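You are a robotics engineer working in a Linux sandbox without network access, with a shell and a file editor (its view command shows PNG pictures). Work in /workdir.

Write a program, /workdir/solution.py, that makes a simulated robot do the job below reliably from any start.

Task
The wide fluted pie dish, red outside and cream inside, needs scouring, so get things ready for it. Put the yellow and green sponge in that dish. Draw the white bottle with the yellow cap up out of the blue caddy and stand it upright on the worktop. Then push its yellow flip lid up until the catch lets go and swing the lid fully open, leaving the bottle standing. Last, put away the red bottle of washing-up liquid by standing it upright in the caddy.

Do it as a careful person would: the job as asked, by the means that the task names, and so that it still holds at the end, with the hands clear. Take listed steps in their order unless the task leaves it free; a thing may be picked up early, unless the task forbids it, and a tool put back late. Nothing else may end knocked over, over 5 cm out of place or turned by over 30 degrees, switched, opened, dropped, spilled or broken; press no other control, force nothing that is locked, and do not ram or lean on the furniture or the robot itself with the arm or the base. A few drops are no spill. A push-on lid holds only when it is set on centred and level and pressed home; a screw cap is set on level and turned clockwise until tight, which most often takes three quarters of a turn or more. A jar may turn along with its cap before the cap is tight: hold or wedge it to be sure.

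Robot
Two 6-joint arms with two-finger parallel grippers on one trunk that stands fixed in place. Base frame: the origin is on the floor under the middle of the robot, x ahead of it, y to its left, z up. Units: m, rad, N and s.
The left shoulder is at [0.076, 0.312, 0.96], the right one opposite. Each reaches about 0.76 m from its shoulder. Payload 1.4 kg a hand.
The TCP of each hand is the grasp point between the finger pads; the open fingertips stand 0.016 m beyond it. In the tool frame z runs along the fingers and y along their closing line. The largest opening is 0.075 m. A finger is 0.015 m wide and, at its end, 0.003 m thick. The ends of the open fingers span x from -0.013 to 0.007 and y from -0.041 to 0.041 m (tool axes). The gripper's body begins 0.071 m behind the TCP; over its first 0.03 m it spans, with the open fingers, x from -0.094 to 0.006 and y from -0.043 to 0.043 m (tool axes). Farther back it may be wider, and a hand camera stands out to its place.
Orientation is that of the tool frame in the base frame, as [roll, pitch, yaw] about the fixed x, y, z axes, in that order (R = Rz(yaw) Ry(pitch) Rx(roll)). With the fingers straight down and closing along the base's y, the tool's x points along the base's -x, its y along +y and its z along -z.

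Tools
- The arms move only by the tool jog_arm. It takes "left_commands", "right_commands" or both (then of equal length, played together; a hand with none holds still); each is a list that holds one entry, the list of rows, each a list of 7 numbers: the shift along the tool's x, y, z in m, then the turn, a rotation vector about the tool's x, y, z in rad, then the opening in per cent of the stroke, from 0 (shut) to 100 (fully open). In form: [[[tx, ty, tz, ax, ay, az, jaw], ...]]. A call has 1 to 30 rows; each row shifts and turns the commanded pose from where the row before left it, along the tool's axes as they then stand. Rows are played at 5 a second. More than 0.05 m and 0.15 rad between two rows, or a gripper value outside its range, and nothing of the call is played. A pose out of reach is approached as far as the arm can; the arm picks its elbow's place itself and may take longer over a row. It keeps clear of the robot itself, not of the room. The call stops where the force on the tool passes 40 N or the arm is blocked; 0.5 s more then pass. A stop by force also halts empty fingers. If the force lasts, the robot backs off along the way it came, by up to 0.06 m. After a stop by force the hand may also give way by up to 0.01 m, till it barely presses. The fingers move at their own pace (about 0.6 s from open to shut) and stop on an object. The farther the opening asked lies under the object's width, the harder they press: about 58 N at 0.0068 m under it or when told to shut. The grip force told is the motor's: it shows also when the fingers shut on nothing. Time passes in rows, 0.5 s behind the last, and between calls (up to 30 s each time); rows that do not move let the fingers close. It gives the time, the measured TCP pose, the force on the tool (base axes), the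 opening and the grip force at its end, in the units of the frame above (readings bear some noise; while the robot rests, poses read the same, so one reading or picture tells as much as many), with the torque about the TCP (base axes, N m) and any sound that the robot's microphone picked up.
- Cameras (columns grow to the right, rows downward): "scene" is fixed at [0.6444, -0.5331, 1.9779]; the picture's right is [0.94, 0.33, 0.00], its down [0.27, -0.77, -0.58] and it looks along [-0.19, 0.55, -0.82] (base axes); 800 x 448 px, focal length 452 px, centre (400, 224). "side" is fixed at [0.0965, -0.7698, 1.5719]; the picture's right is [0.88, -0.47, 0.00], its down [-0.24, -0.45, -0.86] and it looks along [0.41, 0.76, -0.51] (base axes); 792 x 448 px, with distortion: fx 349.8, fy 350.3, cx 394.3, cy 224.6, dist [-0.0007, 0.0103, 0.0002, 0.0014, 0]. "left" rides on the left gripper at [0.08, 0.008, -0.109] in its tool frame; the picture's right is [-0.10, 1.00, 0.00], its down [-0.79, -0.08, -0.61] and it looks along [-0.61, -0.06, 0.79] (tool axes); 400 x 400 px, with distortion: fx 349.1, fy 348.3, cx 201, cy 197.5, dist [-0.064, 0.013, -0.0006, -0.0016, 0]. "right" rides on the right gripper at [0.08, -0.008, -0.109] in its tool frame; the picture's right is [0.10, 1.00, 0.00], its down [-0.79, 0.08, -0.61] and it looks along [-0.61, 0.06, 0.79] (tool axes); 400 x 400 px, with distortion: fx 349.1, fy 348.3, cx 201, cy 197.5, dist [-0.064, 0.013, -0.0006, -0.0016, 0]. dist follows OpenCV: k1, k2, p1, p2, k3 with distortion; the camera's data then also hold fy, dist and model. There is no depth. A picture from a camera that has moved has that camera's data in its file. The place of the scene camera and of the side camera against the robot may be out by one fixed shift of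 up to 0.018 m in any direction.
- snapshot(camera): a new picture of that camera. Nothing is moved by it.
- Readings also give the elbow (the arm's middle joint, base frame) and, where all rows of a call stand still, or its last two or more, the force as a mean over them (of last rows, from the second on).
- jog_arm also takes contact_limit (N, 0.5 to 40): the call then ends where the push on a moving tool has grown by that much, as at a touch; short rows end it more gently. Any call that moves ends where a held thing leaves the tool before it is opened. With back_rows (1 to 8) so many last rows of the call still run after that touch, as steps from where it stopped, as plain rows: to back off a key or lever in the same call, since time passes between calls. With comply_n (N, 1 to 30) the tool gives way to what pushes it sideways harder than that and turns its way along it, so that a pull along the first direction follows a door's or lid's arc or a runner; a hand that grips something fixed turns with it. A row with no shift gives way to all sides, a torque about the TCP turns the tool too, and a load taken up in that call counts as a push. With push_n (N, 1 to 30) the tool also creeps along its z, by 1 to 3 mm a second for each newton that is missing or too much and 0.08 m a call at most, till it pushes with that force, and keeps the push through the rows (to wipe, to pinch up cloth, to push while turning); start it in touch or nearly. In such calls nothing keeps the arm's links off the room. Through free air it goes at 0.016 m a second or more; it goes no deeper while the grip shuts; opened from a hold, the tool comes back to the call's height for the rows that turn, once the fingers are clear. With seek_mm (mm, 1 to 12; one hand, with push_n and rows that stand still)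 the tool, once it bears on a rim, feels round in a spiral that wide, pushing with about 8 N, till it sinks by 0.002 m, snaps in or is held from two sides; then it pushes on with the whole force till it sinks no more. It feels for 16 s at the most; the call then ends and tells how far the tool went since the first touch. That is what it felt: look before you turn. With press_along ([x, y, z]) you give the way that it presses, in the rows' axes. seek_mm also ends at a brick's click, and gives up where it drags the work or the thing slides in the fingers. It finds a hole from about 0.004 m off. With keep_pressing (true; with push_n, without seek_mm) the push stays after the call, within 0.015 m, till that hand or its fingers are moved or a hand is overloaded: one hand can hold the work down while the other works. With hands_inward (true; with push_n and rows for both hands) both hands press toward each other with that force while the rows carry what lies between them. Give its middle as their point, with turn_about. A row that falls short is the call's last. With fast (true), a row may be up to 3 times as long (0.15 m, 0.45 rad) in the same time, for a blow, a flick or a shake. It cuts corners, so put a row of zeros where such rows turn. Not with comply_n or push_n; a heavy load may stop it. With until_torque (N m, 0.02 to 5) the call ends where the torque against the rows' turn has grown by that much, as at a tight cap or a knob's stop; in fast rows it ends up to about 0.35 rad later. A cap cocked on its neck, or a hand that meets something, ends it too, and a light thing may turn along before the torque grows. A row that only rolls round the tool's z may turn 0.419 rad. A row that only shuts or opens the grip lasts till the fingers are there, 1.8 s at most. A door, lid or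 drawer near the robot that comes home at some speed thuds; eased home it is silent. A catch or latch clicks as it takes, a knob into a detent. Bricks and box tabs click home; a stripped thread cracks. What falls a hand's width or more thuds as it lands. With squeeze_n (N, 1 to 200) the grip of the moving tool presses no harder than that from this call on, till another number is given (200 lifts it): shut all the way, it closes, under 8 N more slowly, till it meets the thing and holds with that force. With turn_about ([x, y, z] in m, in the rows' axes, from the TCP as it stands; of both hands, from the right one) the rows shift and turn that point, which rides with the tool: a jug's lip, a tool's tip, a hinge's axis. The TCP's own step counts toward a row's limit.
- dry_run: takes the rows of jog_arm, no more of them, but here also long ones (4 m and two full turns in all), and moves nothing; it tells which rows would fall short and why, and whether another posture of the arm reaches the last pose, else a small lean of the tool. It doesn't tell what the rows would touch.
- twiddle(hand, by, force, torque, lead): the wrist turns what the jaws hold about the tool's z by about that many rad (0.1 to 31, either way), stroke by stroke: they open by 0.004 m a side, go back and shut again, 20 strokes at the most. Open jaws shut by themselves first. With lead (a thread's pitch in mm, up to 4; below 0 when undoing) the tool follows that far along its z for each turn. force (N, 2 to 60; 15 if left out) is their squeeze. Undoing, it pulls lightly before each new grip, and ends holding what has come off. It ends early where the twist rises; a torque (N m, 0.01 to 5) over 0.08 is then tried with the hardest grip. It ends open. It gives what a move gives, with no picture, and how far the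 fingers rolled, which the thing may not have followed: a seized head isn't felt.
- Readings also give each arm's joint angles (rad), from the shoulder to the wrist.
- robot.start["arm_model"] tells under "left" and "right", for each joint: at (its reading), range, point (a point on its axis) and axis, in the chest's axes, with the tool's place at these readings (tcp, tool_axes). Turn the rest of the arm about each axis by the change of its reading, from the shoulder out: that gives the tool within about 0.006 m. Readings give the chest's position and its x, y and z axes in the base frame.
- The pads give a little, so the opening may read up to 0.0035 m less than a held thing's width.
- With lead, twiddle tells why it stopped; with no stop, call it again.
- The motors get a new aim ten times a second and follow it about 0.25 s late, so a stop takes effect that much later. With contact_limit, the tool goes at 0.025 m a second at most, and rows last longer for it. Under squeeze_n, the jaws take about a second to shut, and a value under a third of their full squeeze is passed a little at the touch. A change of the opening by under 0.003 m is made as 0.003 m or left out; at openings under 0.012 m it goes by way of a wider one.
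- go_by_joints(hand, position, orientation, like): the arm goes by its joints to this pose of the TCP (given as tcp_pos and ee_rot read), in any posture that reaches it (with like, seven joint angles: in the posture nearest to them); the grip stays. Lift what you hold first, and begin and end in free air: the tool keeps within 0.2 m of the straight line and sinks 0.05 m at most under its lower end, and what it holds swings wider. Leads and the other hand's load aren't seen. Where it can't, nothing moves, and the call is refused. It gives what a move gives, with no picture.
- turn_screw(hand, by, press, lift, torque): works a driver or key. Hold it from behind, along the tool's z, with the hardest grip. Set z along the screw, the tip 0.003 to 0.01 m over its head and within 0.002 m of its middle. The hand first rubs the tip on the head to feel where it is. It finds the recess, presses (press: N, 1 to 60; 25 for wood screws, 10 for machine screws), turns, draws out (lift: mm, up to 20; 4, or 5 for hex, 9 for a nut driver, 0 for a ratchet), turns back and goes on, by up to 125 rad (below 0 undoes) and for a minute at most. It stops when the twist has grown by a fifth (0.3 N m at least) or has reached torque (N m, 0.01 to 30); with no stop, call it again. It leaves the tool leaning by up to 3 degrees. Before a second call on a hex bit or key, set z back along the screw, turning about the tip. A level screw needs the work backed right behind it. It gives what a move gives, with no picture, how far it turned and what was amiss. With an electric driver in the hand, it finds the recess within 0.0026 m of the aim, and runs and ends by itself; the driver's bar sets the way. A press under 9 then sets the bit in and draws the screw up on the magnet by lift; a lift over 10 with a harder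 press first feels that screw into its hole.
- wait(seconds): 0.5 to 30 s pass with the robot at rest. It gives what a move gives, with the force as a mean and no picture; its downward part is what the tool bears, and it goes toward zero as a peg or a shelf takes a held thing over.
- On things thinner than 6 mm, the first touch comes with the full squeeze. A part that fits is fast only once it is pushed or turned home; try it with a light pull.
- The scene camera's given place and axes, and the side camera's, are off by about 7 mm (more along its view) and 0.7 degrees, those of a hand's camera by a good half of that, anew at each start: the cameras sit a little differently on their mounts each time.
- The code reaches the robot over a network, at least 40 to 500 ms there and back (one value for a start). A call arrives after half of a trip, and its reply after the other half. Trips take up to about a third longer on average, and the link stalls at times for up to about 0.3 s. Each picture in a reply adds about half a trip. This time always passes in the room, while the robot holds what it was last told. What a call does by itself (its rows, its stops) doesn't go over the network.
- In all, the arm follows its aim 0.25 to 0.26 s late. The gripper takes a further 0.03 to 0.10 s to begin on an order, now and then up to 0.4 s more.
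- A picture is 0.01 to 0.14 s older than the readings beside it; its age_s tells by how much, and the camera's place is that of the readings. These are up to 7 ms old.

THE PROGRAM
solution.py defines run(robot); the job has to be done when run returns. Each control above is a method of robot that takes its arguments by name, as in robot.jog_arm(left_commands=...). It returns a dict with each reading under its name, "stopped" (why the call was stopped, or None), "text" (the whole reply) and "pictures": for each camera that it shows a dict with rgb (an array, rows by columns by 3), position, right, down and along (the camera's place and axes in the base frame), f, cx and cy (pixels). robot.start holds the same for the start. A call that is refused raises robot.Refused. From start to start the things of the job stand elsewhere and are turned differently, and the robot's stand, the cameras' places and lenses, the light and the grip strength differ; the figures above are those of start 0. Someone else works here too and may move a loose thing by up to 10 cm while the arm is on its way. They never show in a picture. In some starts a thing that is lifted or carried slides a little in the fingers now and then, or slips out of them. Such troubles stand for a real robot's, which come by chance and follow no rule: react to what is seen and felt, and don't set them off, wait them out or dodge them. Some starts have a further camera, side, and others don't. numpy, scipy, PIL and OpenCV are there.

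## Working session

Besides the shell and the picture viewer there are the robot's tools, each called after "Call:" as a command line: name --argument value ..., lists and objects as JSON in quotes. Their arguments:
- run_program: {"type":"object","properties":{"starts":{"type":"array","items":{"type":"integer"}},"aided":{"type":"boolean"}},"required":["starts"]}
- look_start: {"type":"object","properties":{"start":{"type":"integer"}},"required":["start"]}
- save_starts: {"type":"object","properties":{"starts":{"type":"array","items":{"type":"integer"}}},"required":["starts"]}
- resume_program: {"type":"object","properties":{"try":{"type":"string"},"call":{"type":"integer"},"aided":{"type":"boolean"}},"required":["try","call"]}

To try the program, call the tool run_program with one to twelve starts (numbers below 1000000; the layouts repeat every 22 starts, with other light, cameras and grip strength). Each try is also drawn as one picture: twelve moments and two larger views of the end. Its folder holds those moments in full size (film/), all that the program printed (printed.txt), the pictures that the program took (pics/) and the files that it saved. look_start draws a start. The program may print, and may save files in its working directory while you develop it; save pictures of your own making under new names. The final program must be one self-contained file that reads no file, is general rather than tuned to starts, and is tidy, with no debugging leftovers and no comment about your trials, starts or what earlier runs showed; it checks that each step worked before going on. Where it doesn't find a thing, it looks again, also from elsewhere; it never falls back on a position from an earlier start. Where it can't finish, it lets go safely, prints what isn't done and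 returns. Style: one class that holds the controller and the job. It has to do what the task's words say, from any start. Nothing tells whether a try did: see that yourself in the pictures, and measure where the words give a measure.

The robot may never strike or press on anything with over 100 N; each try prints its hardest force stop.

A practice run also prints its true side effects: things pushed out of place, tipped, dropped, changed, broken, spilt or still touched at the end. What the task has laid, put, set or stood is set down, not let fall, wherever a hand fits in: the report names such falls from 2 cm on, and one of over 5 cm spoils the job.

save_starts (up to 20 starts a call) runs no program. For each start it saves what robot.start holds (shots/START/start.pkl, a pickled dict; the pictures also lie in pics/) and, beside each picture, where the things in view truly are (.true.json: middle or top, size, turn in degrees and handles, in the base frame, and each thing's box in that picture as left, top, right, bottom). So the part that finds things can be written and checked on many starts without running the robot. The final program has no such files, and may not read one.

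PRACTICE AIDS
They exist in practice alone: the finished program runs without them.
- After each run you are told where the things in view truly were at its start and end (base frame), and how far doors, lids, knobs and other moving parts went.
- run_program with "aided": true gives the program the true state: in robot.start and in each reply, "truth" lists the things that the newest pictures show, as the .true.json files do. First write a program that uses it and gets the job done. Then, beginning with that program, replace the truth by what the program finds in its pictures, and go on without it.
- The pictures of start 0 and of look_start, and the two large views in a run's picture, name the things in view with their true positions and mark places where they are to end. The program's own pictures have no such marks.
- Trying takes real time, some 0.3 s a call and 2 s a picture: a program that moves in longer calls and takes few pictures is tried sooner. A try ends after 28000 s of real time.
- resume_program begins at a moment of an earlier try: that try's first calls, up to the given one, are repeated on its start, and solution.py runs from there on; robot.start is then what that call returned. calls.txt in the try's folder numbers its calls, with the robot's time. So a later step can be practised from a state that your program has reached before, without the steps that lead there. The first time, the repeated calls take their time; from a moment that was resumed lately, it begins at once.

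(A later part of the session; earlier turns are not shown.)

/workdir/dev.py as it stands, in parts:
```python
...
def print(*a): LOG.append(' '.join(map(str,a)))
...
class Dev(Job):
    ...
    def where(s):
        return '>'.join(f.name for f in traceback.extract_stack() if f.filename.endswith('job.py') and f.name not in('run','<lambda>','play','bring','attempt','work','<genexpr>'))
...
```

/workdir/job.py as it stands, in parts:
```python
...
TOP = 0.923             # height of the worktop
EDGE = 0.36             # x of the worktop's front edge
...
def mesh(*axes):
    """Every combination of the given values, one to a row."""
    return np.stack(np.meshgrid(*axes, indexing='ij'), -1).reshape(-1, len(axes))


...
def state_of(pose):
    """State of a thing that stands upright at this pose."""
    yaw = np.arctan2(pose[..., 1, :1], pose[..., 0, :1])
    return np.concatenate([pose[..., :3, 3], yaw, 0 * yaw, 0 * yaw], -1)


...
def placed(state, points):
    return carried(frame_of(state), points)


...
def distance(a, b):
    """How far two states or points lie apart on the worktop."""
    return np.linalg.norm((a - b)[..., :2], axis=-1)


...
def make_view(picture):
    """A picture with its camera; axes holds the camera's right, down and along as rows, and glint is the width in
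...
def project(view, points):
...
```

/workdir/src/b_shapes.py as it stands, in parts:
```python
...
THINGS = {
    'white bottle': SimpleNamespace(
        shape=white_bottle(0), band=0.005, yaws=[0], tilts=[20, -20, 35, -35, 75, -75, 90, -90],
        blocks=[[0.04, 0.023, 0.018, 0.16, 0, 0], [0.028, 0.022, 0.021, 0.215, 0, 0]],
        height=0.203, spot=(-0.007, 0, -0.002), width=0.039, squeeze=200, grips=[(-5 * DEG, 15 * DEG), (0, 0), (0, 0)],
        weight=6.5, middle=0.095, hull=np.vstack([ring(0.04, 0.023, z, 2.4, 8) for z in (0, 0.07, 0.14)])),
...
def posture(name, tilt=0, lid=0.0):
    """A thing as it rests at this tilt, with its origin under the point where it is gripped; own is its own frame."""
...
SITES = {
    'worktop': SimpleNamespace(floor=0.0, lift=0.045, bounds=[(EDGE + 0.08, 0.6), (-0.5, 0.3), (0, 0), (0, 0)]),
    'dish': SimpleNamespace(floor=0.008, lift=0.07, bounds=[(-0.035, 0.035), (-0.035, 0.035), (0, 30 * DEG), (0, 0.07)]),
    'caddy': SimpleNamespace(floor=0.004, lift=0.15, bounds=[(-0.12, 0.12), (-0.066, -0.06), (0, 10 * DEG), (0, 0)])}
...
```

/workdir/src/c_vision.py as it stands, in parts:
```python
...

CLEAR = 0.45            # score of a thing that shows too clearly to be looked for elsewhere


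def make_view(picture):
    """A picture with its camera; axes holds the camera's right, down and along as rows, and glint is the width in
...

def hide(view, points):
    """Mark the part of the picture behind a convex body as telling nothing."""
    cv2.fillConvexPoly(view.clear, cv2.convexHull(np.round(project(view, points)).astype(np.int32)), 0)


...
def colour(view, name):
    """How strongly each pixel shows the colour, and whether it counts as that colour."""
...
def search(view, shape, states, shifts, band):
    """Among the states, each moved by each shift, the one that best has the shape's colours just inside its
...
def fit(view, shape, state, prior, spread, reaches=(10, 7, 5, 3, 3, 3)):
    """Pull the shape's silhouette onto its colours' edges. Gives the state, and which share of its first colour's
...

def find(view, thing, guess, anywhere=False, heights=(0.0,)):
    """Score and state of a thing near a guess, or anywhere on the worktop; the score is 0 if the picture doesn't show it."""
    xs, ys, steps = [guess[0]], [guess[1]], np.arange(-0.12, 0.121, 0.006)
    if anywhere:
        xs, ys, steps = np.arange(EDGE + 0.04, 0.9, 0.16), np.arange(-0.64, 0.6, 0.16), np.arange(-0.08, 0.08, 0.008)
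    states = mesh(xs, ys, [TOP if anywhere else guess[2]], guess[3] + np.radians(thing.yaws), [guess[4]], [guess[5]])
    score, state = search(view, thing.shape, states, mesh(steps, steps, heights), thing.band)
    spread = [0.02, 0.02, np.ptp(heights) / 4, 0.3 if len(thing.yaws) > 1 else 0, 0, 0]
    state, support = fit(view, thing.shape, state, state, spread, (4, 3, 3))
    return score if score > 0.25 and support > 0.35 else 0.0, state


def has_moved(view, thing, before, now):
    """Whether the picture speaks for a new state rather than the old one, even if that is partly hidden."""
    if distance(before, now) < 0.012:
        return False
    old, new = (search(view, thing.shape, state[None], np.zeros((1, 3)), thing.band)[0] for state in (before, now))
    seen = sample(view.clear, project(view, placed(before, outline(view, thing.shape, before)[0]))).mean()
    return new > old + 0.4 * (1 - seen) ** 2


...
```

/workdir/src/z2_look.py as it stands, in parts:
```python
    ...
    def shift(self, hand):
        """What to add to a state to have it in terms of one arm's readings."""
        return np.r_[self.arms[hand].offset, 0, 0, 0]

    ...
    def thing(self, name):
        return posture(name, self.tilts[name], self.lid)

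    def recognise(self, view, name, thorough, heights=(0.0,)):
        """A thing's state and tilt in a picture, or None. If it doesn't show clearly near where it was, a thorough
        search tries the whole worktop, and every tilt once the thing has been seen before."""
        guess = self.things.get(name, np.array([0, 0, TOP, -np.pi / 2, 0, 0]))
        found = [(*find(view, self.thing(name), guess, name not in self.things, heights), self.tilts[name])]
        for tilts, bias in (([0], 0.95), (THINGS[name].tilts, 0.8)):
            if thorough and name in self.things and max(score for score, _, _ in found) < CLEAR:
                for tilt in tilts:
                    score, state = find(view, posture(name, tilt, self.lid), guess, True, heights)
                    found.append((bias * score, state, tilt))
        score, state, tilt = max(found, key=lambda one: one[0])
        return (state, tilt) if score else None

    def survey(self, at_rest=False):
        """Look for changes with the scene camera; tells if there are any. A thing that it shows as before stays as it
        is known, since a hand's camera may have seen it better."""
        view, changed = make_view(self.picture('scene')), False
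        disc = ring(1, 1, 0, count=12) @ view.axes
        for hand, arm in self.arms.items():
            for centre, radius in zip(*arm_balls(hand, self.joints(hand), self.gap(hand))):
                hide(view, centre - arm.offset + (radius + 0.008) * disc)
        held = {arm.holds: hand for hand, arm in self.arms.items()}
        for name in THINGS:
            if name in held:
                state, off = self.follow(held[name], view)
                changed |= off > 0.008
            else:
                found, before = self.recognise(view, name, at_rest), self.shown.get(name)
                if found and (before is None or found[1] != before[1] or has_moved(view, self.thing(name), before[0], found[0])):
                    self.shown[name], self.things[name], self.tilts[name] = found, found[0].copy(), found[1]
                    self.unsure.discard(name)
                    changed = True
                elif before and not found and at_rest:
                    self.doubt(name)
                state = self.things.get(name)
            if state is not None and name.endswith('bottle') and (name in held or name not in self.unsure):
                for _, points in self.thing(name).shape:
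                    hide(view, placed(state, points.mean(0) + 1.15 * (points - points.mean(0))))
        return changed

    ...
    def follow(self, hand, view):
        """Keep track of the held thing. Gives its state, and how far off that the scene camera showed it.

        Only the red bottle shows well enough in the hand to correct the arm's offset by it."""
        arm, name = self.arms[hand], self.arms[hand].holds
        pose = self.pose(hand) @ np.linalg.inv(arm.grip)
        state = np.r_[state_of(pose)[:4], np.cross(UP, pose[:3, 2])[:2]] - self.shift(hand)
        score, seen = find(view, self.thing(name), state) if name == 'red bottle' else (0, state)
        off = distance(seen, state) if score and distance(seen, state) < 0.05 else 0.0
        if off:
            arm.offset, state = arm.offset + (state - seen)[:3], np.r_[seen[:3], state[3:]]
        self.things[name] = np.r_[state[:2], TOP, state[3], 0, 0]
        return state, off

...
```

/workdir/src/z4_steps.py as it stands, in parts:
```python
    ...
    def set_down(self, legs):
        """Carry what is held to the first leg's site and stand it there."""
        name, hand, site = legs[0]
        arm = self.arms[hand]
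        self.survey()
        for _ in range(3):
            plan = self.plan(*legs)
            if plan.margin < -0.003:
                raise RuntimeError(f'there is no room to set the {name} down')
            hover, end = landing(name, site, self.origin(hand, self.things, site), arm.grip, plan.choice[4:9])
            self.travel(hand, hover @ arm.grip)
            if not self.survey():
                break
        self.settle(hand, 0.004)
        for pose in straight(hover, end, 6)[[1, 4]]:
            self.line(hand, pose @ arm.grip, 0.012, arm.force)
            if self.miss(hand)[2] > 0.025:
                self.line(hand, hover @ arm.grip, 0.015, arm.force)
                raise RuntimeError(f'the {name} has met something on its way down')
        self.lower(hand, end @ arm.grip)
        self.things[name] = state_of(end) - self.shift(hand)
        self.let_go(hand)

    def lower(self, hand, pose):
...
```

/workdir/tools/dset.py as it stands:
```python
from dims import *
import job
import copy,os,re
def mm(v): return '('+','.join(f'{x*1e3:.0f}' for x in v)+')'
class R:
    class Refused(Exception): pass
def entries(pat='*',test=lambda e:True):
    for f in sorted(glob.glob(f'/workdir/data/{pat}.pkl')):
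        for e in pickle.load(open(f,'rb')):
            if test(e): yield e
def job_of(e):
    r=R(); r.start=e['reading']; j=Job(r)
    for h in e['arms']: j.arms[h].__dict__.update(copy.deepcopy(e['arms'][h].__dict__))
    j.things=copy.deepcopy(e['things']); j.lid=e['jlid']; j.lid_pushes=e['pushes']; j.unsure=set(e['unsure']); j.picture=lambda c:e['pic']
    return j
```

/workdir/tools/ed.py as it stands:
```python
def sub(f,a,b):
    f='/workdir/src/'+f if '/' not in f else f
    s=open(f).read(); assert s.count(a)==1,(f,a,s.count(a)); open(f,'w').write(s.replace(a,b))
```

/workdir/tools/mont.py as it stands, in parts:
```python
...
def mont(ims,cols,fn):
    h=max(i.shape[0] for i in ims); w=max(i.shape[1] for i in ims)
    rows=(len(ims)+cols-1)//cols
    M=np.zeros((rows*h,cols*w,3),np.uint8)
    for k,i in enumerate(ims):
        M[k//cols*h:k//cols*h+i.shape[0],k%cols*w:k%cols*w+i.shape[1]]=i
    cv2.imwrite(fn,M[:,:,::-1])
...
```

```bash
cd /workdir && python3 - <<'E'
import sys; sys.path.insert(0,'tools')
from dset import *
ims=[]
for pat,c in (('021_start14',142),('022_start10',28),('021_start3',56)):
    e=next(entries(pat,lambda e:e['call']==c)); v=make_view(e['pic']); T=e['T']
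    u=project(v,np.array([0.52,-0.1,0.98])).astype(int)
    im=cv2.resize(e['pic']['rgb'],None,fx=2,fy=2,interpolation=cv2.INTER_CUBIC)
    im=np.pad(im,((300,300),(300,300),(0,0)))[2*u[1]+60:2*u[1]+540,2*u[0]:2*u[0]+600]; ims.append(im.copy())
    if c==142: print(e['truth']['washing-up liquid'])
mont(ims,3,'view/p.png')
E
grep -n "survey" runs/021_start3/printed.txt | cut -c1-200 | head -8
```

```text
{'name': 'washing-up liquid', 'centre': [0.464, -0.218, 0.948], 'size': [0.078, 0.05, 0.225], 'yaw': 160.0, 'tilt': 90, 'foot_top_z': [0.921, 0.975]}
7:[5] survey  unsure [] w(0.536,0.220,0.923,-90)(-5,-6) r(0.401,-0.190,0.923,-46)(-4,11) c(0.595,0.313,0.923,-90)(-5,-3) d(0.696,-0.149,0.923,-90)(-8,4) s(0.434,-0.034,0.923,1)(-3,4)
12:[9] survey  unsure [] w(0.537,0.224,0.927,-90)(-4,-2) r(0.401,-0.190,0.923,-44)(-4,11) c(0.595,0.313,0.923,-90)(-5,-3) d(0.696,-0.149,0.923,-90)(-8,4) s(0.433,-0.034,0.923,-2)(-4,4)
27:[20] survey [] unsure ['red bottle'] w(0.537,0.224,0.927,-90)(-4,-2) r(0.399,-0.193,0.923,-54)(-4,11) c(0.595,0.313,0.923,-90)(-5,-3) d(0.696,-0.149,0.923,-90)(-8,4) s(0.433,-0.034,0.923,-2)(-4,4)
32:[22] survey ['red bottle'] unsure ['red bottle'] w(0.537,0.224,0.927,-90)(-4,-2) r(0.572,0.014,0.923,10)(-8,-1) c(0.595,0.313,0.923,-90)(-5,-3) d(0.696,-0.149,0.923,-90)(-8,4) s(0.433,-0.034,0.923,
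37:[24] survey [] unsure ['red bottle'] w(0.537,0.224,0.927,-90)(-4,-2) r(0.586,0.047,0.923,10)(-9,5) c(0.595,0.313,0.923,-90)(-5,-3) d(0.696,-0.149,0.923,-90)(-8,4) s(0.433,-0.034,0.923,-2)(-4,4)
47:[33] survey  unsure [] w(0.537,0.224,0.927,-90)(-4,-2) r(0.585,0.043,0.923,33)(-7,3) c(0.595,0.284,0.923,-90)(-5,-32) d(0.698,-0.149,0.923,-90)(-6,4) s(0.434,-0.034,0.923,-1)(-3,4)
63:[46] survey [] unsure ['sponge'] w(0.537,0.224,0.927,-90)(-4,-2) r(0.585,0.043,0.923,33)(-7,3) c(0.595,0.284,0.923,-90)(-5,-32) d(0.698,-0.149,0.923,-90)(-6,4) s(0.434,-0.033,0.923,1)(-3,7)
67:[48] survey [] unsure ['sponge'] w(0.537,0.224,0.927,-90)(-4,-2) r(0.585,0.043,0.923,33)(-7,3) c(0.595,0.284,0.923,-90)(-5,-32) d(0.698,-0.149,0.923,-90)(-6,4) s(0.662,-0.159,0.923,13)(-0,10)
```

View /workdir/view/p.png

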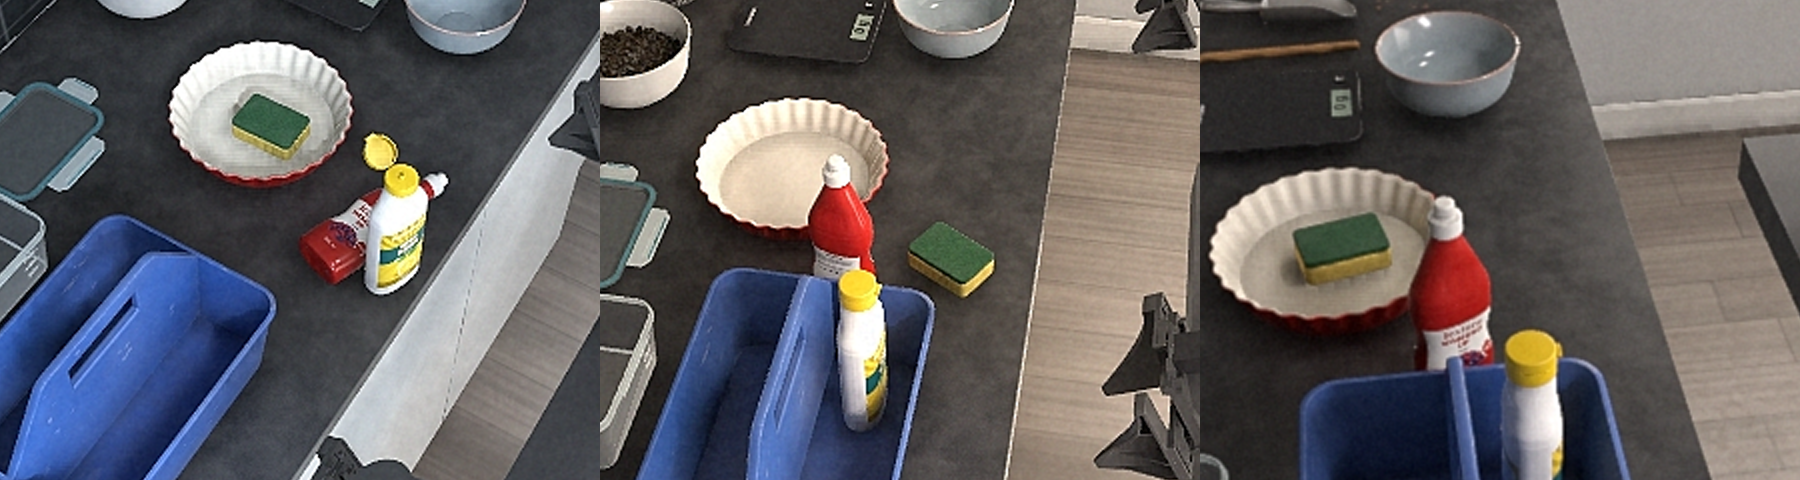

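```bash
cd /workdir && python3 - <<'E'
import sys; sys.path.insert(0,'tools')
from ed import sub
s=open('src/b_shapes.py').read().replace("tilts=[20, -20, 35, -35, 75, -75, 90, -90]","tilts=[90, -90]"); open('src/b_shapes.py','w').write(s)
s=open('src/c_vision.py').read()
s=s.replace("CLEAR = 0.45            # score of a thing that shows too clearly to be looked for elsewhere\n\n\n","")
s=s.replace("CLEAR = 0.45            # score of a thing that shows too clearly to be looked for elsewhere\n\n","")
a=s.index("def find("); b=s.index("def has_moved(")
s=s[:a]+'''def find(view, thing, guess, reach=0.12, heights=(0.0,)):
    """State of a thing within reach of a guess, or None if the picture doesn't show it there."""
    cells = int(np.ceil(reach / 0.13))
    middles, steps = np.linspace(-reach, reach, 2 * cells + 1)[1::2], np.arange(-reach, reach, 0.007 * cells) / cells
    states = guess + mesh(middles, middles, [0], np.radians(thing.yaws), [0], [0])
    states = states[(abs(states[:, 0] - EDGE - 0.27) < 0.27 + reach / cells) | (cells == 1)]
    score, state = search(view, thing.shape, states, mesh(steps, steps, heights), thing.band)
    spread = [0.02, 0.02, np.ptp(heights) / 4, 0.3 if len(thing.yaws) > 1 else 0, 0, 0]
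    state, support = fit(view, thing.shape, state, state, spread, (4, 3, 3))
    return state if score > 0.25 and support > 0.35 else None


def coverage(view, shape, state):
    """How many pixels of a shape show its colours, less those that show no thing's colour at all."""
    bare = 1 - np.max([colour(view, name)[1] for name in ('red', 'blue', 'yellow', 'green', 'pale')], 0)
    votes = np.zeros_like(bare)
    for name, points in sorted(shape, key=lambda one: -np.linalg.norm(placed(state, one[1]).mean(0) - view.position)):
        mask = np.zeros(bare.shape, np.uint8)
        paint(view, mask, placed(state, points), 1)
        votes = np.where(mask, colour(view, name)[1] - bare, votes)
    return (votes * view.clear).sum()


'''+s[b:]
s=s.replace('''def hide(view, points):
    """Mark the part of the picture behind a convex body as telling nothing."""
    cv2.fillConvexPoly(view.clear, cv2.convexHull(np.round(project(view, points)).astype(np.int32)), 0)
''','''def paint(view, image, points, value):
    """Fill the part of an image that a convex body covers."""
    cv2.fillConvexPoly(image, cv2.convexHull(np.round(project(view, points)).astype(np.int32)), value)


def hide(view, points):
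    """Mark the part of the picture behind a convex body as telling nothing."""
    paint(view, view.clear, points, 0)
''')
open('src/c_vision.py','w').write(s)
s=open('src/z2_look.py').read()
a=s.index("    def recognise("); b=s.index("    def survey(")
s=s[:a]+'''    def recognise(self, view, name, thorough, heights=(0.0,)):
        """A thing's state and tilt in a picture, or None. If it doesn't show where it was, a thorough search tries
        farther off, and with the thing tipped over."""
        if name not in self.things:
            state = find(view, self.thing(name), np.array([EDGE + 0.27, -0.05, TOP, -np.pi / 2, 0, 0]), 0.65, heights)
            return None if state is None else (state, 0)
        guess = self.things[name]
        found = [(find(view, self.thing(name), guess, heights=heights), self.tilts[name])]
        if thorough and (found[0][0] is None or distance(found[0][0], guess) > 0.03):
            found += [(find(view, posture(name, tilt, self.lid), guess, 0.26, heights), tilt) for tilt in [0, *THINGS[name].tilts]]
        return max([(state, tilt) for state, tilt in found if state is not None], default=None,
                   key=lambda one: coverage(view, posture(name, one[1], self.lid).shape, one[0]) * (0.8 if one[1] else 1))

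'''+s[b:]
s=s.replace('''        score, seen = find(view, self.thing(name), state) if name == 'red bottle' else (0, state)
        off = distance(seen, state) if score and distance(seen, state) < 0.05 else 0.0
''','''        seen = find(view, self.thing(name), state, 0.05) if name == 'red bottle' else None
        off = 0.0 if seen is None else distance(seen, state)
''')
open('src/z2_look.py','w').write(s)
sub('z4_steps.py',"""        self.things[name] = state_of(end) - self.shift(hand)
""","""        self.things[name] = state_of(end) - self.shift(hand)
        self.things[name][2] = TOP + SITES[site].floor
""")
E
python3 tools/build.py; cat > tools/sv2.py <<'E'
"""force the posture search on the at-rest scene pictures"""
from dset import *
TN={'white bottle':'cream cleaner','red bottle':'washing-up liquid'}
seen=set()
for e in entries(sys.argv[1],lambda e:e['cam']=='scene' and not any(a.holds for a in e['arms'].values()) and e['things']):
    j=job_of(e); T=e['T']; orig=j.recognise; o=[]
    def rec(view,name,*a):
        key=(e['run'][4:],name,tuple(T[name][:2].round(2)) if name in T else 0)
        if THINGS[name].tilts and key not in seen and name in j.things:
            seen.add(key); t=time.time(); r=[]
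            for tilt in [0,*THINGS[name].tilts]:
                th=posture(name,tilt,j.lid); s=find(view,th,j.things[name],0.26); r.append('-' if s is None else f'{coverage(view,th.shape,s):.0f}')
            o.append(f"{name[0]}{e['truth'].get(TN.get(name,name),{}).get('tilt') or ''}:{'/'.join(r)}({time.time()-t:.0f}s)")
        return orig(view,name,False)
    j.recognise=rec; j.survey(True)
    if o: print(e['run'],e['call'],*o,flush=True)
E
export OMP_NUM_THREADS=1; (timeout 560 python3 tools/sv2.py '021*' > /tmp/a.txt 2>&1 & timeout 560 python3 tools/sv2.py '022_start1*' > /tmp/b.txt 2>&1; wait); cat /tmp/a.txt /tmp/b.txt | cut -c1-260
```

```text
021_start14 11 w:808/-1156/300(4s) r:784/95/429(5s) s:1039/37/-/-200(6s)
021_start14 44 r:1027/563/358(5s)
021_start14 65 s:674/130/-/-836(6s)
021_start14 97 w:1046/-60/-765(4s)
021_start14 142 w:375/-1035/604(4s) r90:-/472/-(4s) s:800/217/-/-849(6s)
021_start3 9 w:1098/-1839/-1277(4s) r:1012/550/162(4s) s:1174/-/-/-414(5s)
021_start3 33 r:1405/1144/932(4s)
021_start3 56 s:1156/302/797/100(5s)
021_start3 77 w:579/-334/62(4s)
021_start3 108 w:509/463/-432(4s)
021_start3 129 r:1118/1087/999(4s)
021_start34 8 w:863/852/754(4s) r:838/-147/511(5s)
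021_start4 9 w:802/272/304(4s) r:975/728/527(5s) s:1041/-246/82/-96(5s)
021_start4 28 s:861/-/184/51(5s)
021_start4 47 w:1146/-1007/-1246(4s)
021_start4 98 r:518/-/-(5s)
022_start10 9 w:1003/84/815(4s) r:811/343/214(5s) s:868/155/421/-240(6s)
022_start10 28 r:1042/896/829(5s)
022_start10 47 s:745/270/-/-944(5s)
022_start10 67 w:1075/-1236/271(4s)
022_start10 117 r:719/384/436(5s)
022_start11 9 w:688/185/538(4s) r:1211/416/221(4s) s:1037/-/222/-183(4s)
022_start11 28 s:944/-/243/303(5s)
022_start11 49 w:1269/-82/-475(4s)
022_start11 99 r:464/408/344(5s)
022_start13 9 w:1787/-240/-1760(4s) r:1759/972/967(4s) s:1525/419/-/-350(5s)
022_start13 30 s:1184/422/-/247(5s)
022_start13 67 w:1932/398/253(4s)
022_start15 9 w:1496/-627/666(4s) r:1542/923/950(4s) s:1322/-/-/-251(5s)
022_start15 28 s:1016/546/-/468(5s)
022_start15 48 w:1874/-889/982(3s)
022_start15 98 r:1225/580/456(4s)
```

```bash
cd /workdir && wc -l src/*.py dev.py && cat src/a_geom.py src/b_shapes.py
```

```text
  106 src/a_geom.py
  126 src/b_shapes.py
  253 src/c_vision.py
  119 src/d_arm.py
   57 src/e_room.py
   63 src/f_grips.py
  190 src/z1_motion.py
  162 src/z2_look.py
  105 src/z3_plan.py
  248 src/z4_steps.py
   99 dev.py
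 1528 total
"""Gets things ready for scouring the pie dish.

The sponge goes into the dish, the white bottle comes out of the caddy and has its flip lid opened, and the red bottle
goes into the caddy. Things are found by fitting their silhouettes to the pictures: roughly with the fixed cameras,
then closely with the camera of the hand that is to take them. Units are m, rad and N.
"""
from functools import lru_cache
from types import SimpleNamespace

import cv2
import numpy as np
from scipy.spatial.transform import Rotation

UP = np.array([0.0, 0.0, 1.0])
DEG = np.pi / 180
TOP = 0.923             # height of the worktop
EDGE = 0.36             # x of the worktop's front edge


# ---------------------------------------------------------------- geometry

def unit(vector):
    return vector / np.linalg.norm(vector, axis=-1, keepdims=True)


def turn(vector):
    """Rotation matrix (or a stack of them) of a rotation vector."""
    return Rotation.from_rotvec(vector).as_matrix()


def turn_between(a, b):
    """Rotation vector, in a's own axes, that leads from pose a to pose b."""
    return Rotation.from_matrix(a[:3, :3].T @ b[:3, :3]).as_rotvec()


def level(heading):
    """Horizontal unit vector with this heading."""
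    return np.stack([np.cos(heading), np.sin(heading), np.zeros_like(heading)], -1)


def wrap(angle, period=2 * np.pi):
    return (angle + period / 2) % period - period / 2


def mesh(*axes):
    """Every combination of the given values, one to a row."""
    return np.stack(np.meshgrid(*axes, indexing='ij'), -1).reshape(-1, len(axes))


def frame(position, axes):
    """Pose (or stack of poses) as a 4 x 4 matrix."""
    position = np.asarray(position, float)
    pose = np.zeros(np.broadcast_shapes(position.shape[:-1], axes.shape[:-2]) + (4, 4))
    pose[..., :3, :3], pose[..., :3, 3], pose[..., 3, 3] = axes, position, 1
    return pose


def frame_of(state):
    """Pose of a thing from its state: [x, y, z of its foot, yaw, lean about x, lean about y]."""
    return frame(state[..., :3], turn(state[..., [4, 5, 3]] * [1, 1, 0]) @ turn(state[..., 3:4] * UP))


def state_of(pose):
    """State of a thing that stands upright at this pose."""
    yaw = np.arctan2(pose[..., 1, :1], pose[..., 0, :1])
    return np.concatenate([pose[..., :3, 3], yaw, 0 * yaw, 0 * yaw], -1)


def carried(pose, points):
    """Points given in a pose's frame, in the base frame."""
    return points @ np.swapaxes(pose[..., :3, :3], -1, -2) + pose[..., None, :3, 3]


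def placed(state, points):
    return carried(frame_of(state), points)


def shifted(pose, shift):
    return frame(pose[..., :3, 3] + shift, pose[..., :3, :3])


def distance(a, b):
    """How far two states or points lie apart on the worktop."""
    return np.linalg.norm((a - b)[..., :2], axis=-1)


def straight(start, end, count):
    """Evenly spaced poses on the way from one pose to another, without the first."""
    part = np.arange(1, count + 1)[:, None] / count
    return frame(start[:3, 3] + part * (end - start)[:3, 3], start[:3, :3] @ turn(part * turn_between(start, end)))


def minimise(cost, bounds, random, rounds=10, size=150):
    """Parameters within the bounds that make the cost least, by differential evolution."""
    low, high = np.array(bounds, float).T
    trials = np.vstack([(low + high) / 2, random.uniform(low, high, (5 * size, len(low)))])
    costs = cost(trials)
    for done in range(rounds):
        keep = np.argsort(costs)[:20]
        base, plus, minus = trials[keep][random.integers(20, size=(3, size))]
        noise = random.normal(size=base.shape) * (high - low) * 0.06 * (1 - done / rounds)
        new = np.clip(base + (0.6 * (plus - minus) + noise) * (random.random(base.shape) < 0.7), low, high)
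        trials, costs = np.vstack([trials[keep], new]), np.r_[costs[keep], cost(new)]
    return trials[costs.argmin()], costs.min()


# ---------------------------------------------------------------- the things

def ring(a, b, z, power=2.0, count=32):
    """Points of a level superellipse with half-axes a and b."""
    angle = np.linspace(0, 2 * np.pi, count, endpoint=False)
    circle = level(angle)
    return np.sign(circle) * abs(circle) ** (2 / power) * [a, b, 0] + z * UP


def rounded(a, b, radius, z):
    """Points of a level rectangle with half-sides a and b and rounded corners."""
    points = ring(radius, radius, z, count=24) @ turn(UP * np.pi / 24)
    return points + np.sign(points) * [a - radius, b - radius, 0]


def piece(colour_name, *rings):
    """A convex piece of one colour."""
    return colour_name, np.vstack(rings)


SPONGE = [piece('green', rounded(0.048, 0.0325, 0.004, 0.024), rounded(0.048, 0.0325, 0.004, 0.032)),
          piece('foam', rounded(0.048, 0.0325, 0.004, 0.0), rounded(0.048, 0.0325, 0.004, 0.024))]
DISH = [piece('pale', ring(0.124, 0.124, 0.045))]
CADDY = [piece('blue', rounded(0.165, 0.115, 0.025, 0.0), rounded(0.18, 0.13, 0.035, 0.115)),
         piece('blue', mesh([-0.065, 0.065], [-0.004, 0.004], [0.115, 0.21]))]
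WHITE_BODY = [piece('pale', ring(0.018, 0.018, 0.184), ring(0.0172, 0.0172, 0.191)),
              piece('pale', ring(0.027, 0.019, 0.17, 2.2), ring(0.018, 0.018, 0.184)),
              piece('pale', ring(0.04, 0.023, 0.135, 2.4), ring(0.039, 0.023, 0.148, 2.4),
                    ring(0.0355, 0.0222, 0.157, 2.3), ring(0.027, 0.019, 0.17, 2.2)),
              piece('pale', ring(0.04, 0.023, 0.0, 2.4), ring(0.04, 0.023, 0.135, 2.4))]
RED_BOTTLE = [piece('red', ring(0.039, 0.025, 0.1, 2.4), ring(0.039, 0.025, 0.128, 2.4),
                    ring(0.0355, 0.0235, 0.14, 2.4), ring(0.0255, 0.019, 0.16, 2.2)),
              piece('red', ring(0.0255, 0.019, 0.16, 2.2), ring(0.016, 0.014, 0.18)),
              piece('red', ring(0.016, 0.014, 0.18), ring(0.012, 0.012, 0.196)),
              piece('pale', ring(0.015, 0.015, 0.196), ring(0.015, 0.015, 0.211)),
              piece('pale', ring(0.009, 0.009, 0.211), ring(0.009, 0.009, 0.223), ring(0.007, 0.007, 0.225)),
              piece('red', ring(0.034, 0.023, 0.07, 2.4), ring(0.039, 0.025, 0.1, 2.4)),
              piece('red', ring(0.036, 0.022, 0.0, 2.4), ring(0.039, 0.025, 0.006, 2.4),
                    ring(0.039, 0.025, 0.04, 2.4), ring(0.034, 0.023, 0.07, 2.4))]

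HINGE = np.array([0.0, 0.02, 0.207])        # the white bottle's y leads from the lid's tab to its hinge
LID_ANGLES = np.arange(0, 151, 10) * DEG


def on_lid(angle, points):
    """Where points of the shut flip lid come to lie when it is open by this angle."""
    return (points - HINGE) @ turn([-angle, 0, 0]).T + HINGE


def lid_arc(angle):
    """Point under the lid at which a fingertip swings it at this angle, and the pitch of the fingers there."""
    radius = np.interp(angle, [10 * DEG, 60 * DEG], [0.033, 0.027])
    return on_lid(angle, HINGE + [0, -radius, 0.003]), np.interp(angle, [10 * DEG, 120 * DEG], [10 * DEG, 25 * DEG])


def white_bottle(angle):
    """The white bottle with its lid open by this angle."""
    lid = np.vstack([ring(0.0195, 0.0195, 0.205), ring(0.0195, 0.0195, 0.2135), ring(0.018, 0.018, 0.2148)])
    return [piece('yellow', ring(0.0195, 0.0195, 0.191), ring(0.0195, 0.0195, 0.205)),
            piece('yellow', on_lid(angle, lid))] + WHITE_BODY


# shape, band: its silhouette, and the width of the strip along it that is searched
# yaws, tilts: the turns to try, and the angles by which it may come to rest tipped about its own x, both in degrees
# blocks: what it takes up, as [half length, half width, corner radius, height, wall or 0 if solid, y of the middle]
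# height, spot, width, squeeze: where it is gripped, with which spot of the tool, how wide it is there and how hard
# grips: bounds of the hand's pitch and roll on it, and of how far off its middle it may be taken
# weight, middle, hull: its weight, the height at which that acts, and points on its outside
THINGS = {
    'white bottle': SimpleNamespace(
        shape=white_bottle(0), band=0.005, yaws=[0], tilts=[90, -90],
        blocks=[[0.04, 0.023, 0.018, 0.16, 0, 0], [0.028, 0.022, 0.021, 0.215, 0, 0]],
        height=0.203, spot=(-0.007, 0, -0.002), width=0.039, squeeze=200, grips=[(-5 * DEG, 15 * DEG), (0, 0), (0, 0)],
        weight=6.5, middle=0.095, hull=np.vstack([ring(0.04, 0.023, z, 2.4, 8) for z in (0, 0.07, 0.14)])),
    'red bottle': SimpleNamespace(
        shape=RED_BOTTLE, band=0.005, yaws=range(-90, 90, 30), tilts=[90, -90],
        blocks=[[0.039, 0.025, 0.02, 0.15, 0, 0], [0.025, 0.019, 0.018, 0.175, 0, 0], [0.015, 0.015, 0.015, 0.226, 0, 0]],
        height=0.203, spot=(-0.007, 0, -0.002), width=0.03, squeeze=200, grips=[(-8 * DEG, 15 * DEG), (0, 0), (0, 0)],
        weight=5.0, middle=0.085, hull=np.vstack([ring(0.039, 0.025, z, 2.4, 8) for z in (0, 0.065, 0.13)])),
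    'caddy': SimpleNamespace(
        shape=CADDY, band=0.012, yaws=[0, -15, 15], tilts=[],
        blocks=[[0.176, 0.126, 0.03, 0.118, 0.01, 0], [0.17, 0.005, 0.002, 0.14, 0, 0],
                [0.125, 0.005, 0.002, 0.18, 0, 0], [0.085, 0.005, 0.002, 0.212, 0, 0]]),
    'dish': SimpleNamespace(shape=DISH, band=0.008, yaws=[0], tilts=[], blocks=[[0.118, 0.118, 0.118, 0.046, 0.018, 0]]),
    'sponge': SimpleNamespace(
        shape=SPONGE, band=0.007, yaws=range(-80, 100, 20), tilts=[90, -90, 180], blocks=[[0.048, 0.033, 0.004, 0.032, 0, 0]],
        height=0.02, spot=(0, 0, 0), width=0.042, squeeze=10,
        grips=[(35 * DEG, 110 * DEG), (-18 * DEG, 18 * DEG), (-0.025, 0.025)],
        weight=0.0, middle=0.016, hull=mesh([-0.048, 0, 0.048], [-0.032, 0.032], [0, 0.032]))}


@lru_cache(None)
def posture(name, tilt=0, lid=0.0):
    """A thing as it rests at this tilt, with its origin under the point where it is gripped; own is its own frame."""
    thing = SimpleNamespace(**vars(THINGS[name]), name=name, tilt=tilt, own=np.eye(4))
    if name == 'white bottle' and lid:
        thing.shape, thing.blocks = white_bottle(lid), thing.blocks + [[0.02, 0.02, 0.02, 0.24, 0, 0.034]]
    if tilt:
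        axes = turn([tilt * DEG, 0, 0])
        lowest = min((points @ axes[2]).min() for _, points in thing.shape)
        thing.own = frame([0, -thing.height * axes[1, 2], -lowest], axes)
        thing.shape = [(colour_name, carried(thing.own, points)) for colour_name, points in thing.shape]
        thing.hull, thing.height = carried(thing.own, thing.hull), max(thing.height * axes[2, 2] - lowest, 0.02)
        boxes = [(points.min(0), points.max(0)) for _, points in thing.shape]
        thing.blocks = [[*(high - low)[:2] / 2, 0.004, high[2], 0, (low + high)[1] / 2] for low, high in boxes]
        thing.yaws = range(-90, 90, 10)
        if name == 'sponge' and abs(tilt) == 90:
            thing.width = 0.026
    return thing


# Where things are set down: the floor's height, how high a thing has to be lifted to get in or out, and the bounds of
# its place (x and y in the site's frame), of how far it may lean, and of how far short of that place it may hover.
SITES = {
    'worktop': SimpleNamespace(floor=0.0, lift=0.045, bounds=[(EDGE + 0.08, 0.6), (-0.5, 0.3), (0, 0), (0, 0)]),
    'dish': SimpleNamespace(floor=0.008, lift=0.07, bounds=[(-0.035, 0.035), (-0.035, 0.035), (0, 30 * DEG), (0, 0.07)]),
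    'caddy': SimpleNamespace(floor=0.004, lift=0.15, bounds=[(-0.12, 0.12), (-0.066, -0.06), (0, 10 * DEG), (0, 0)])}
HEADINGS = (-120 * DEG, 120 * DEG)

# Bounds of the left hand's height and pitch on the white bottle, and of the right hand's slant to the lid.
LID_CHOICES = [(0.11, 0.13), (0, 14 * DEG), (0, 22 * DEG)]



# Bounds of the hand's first and last pitch on a bottle that it raises, and of how far it turns and drags the bottle.
RAISING_CHOICES = [HEADINGS, (0, 110 * DEG), (-5 * DEG, 50 * DEG), (-60 * DEG, 60 * DEG), (0, 0.12)]
```

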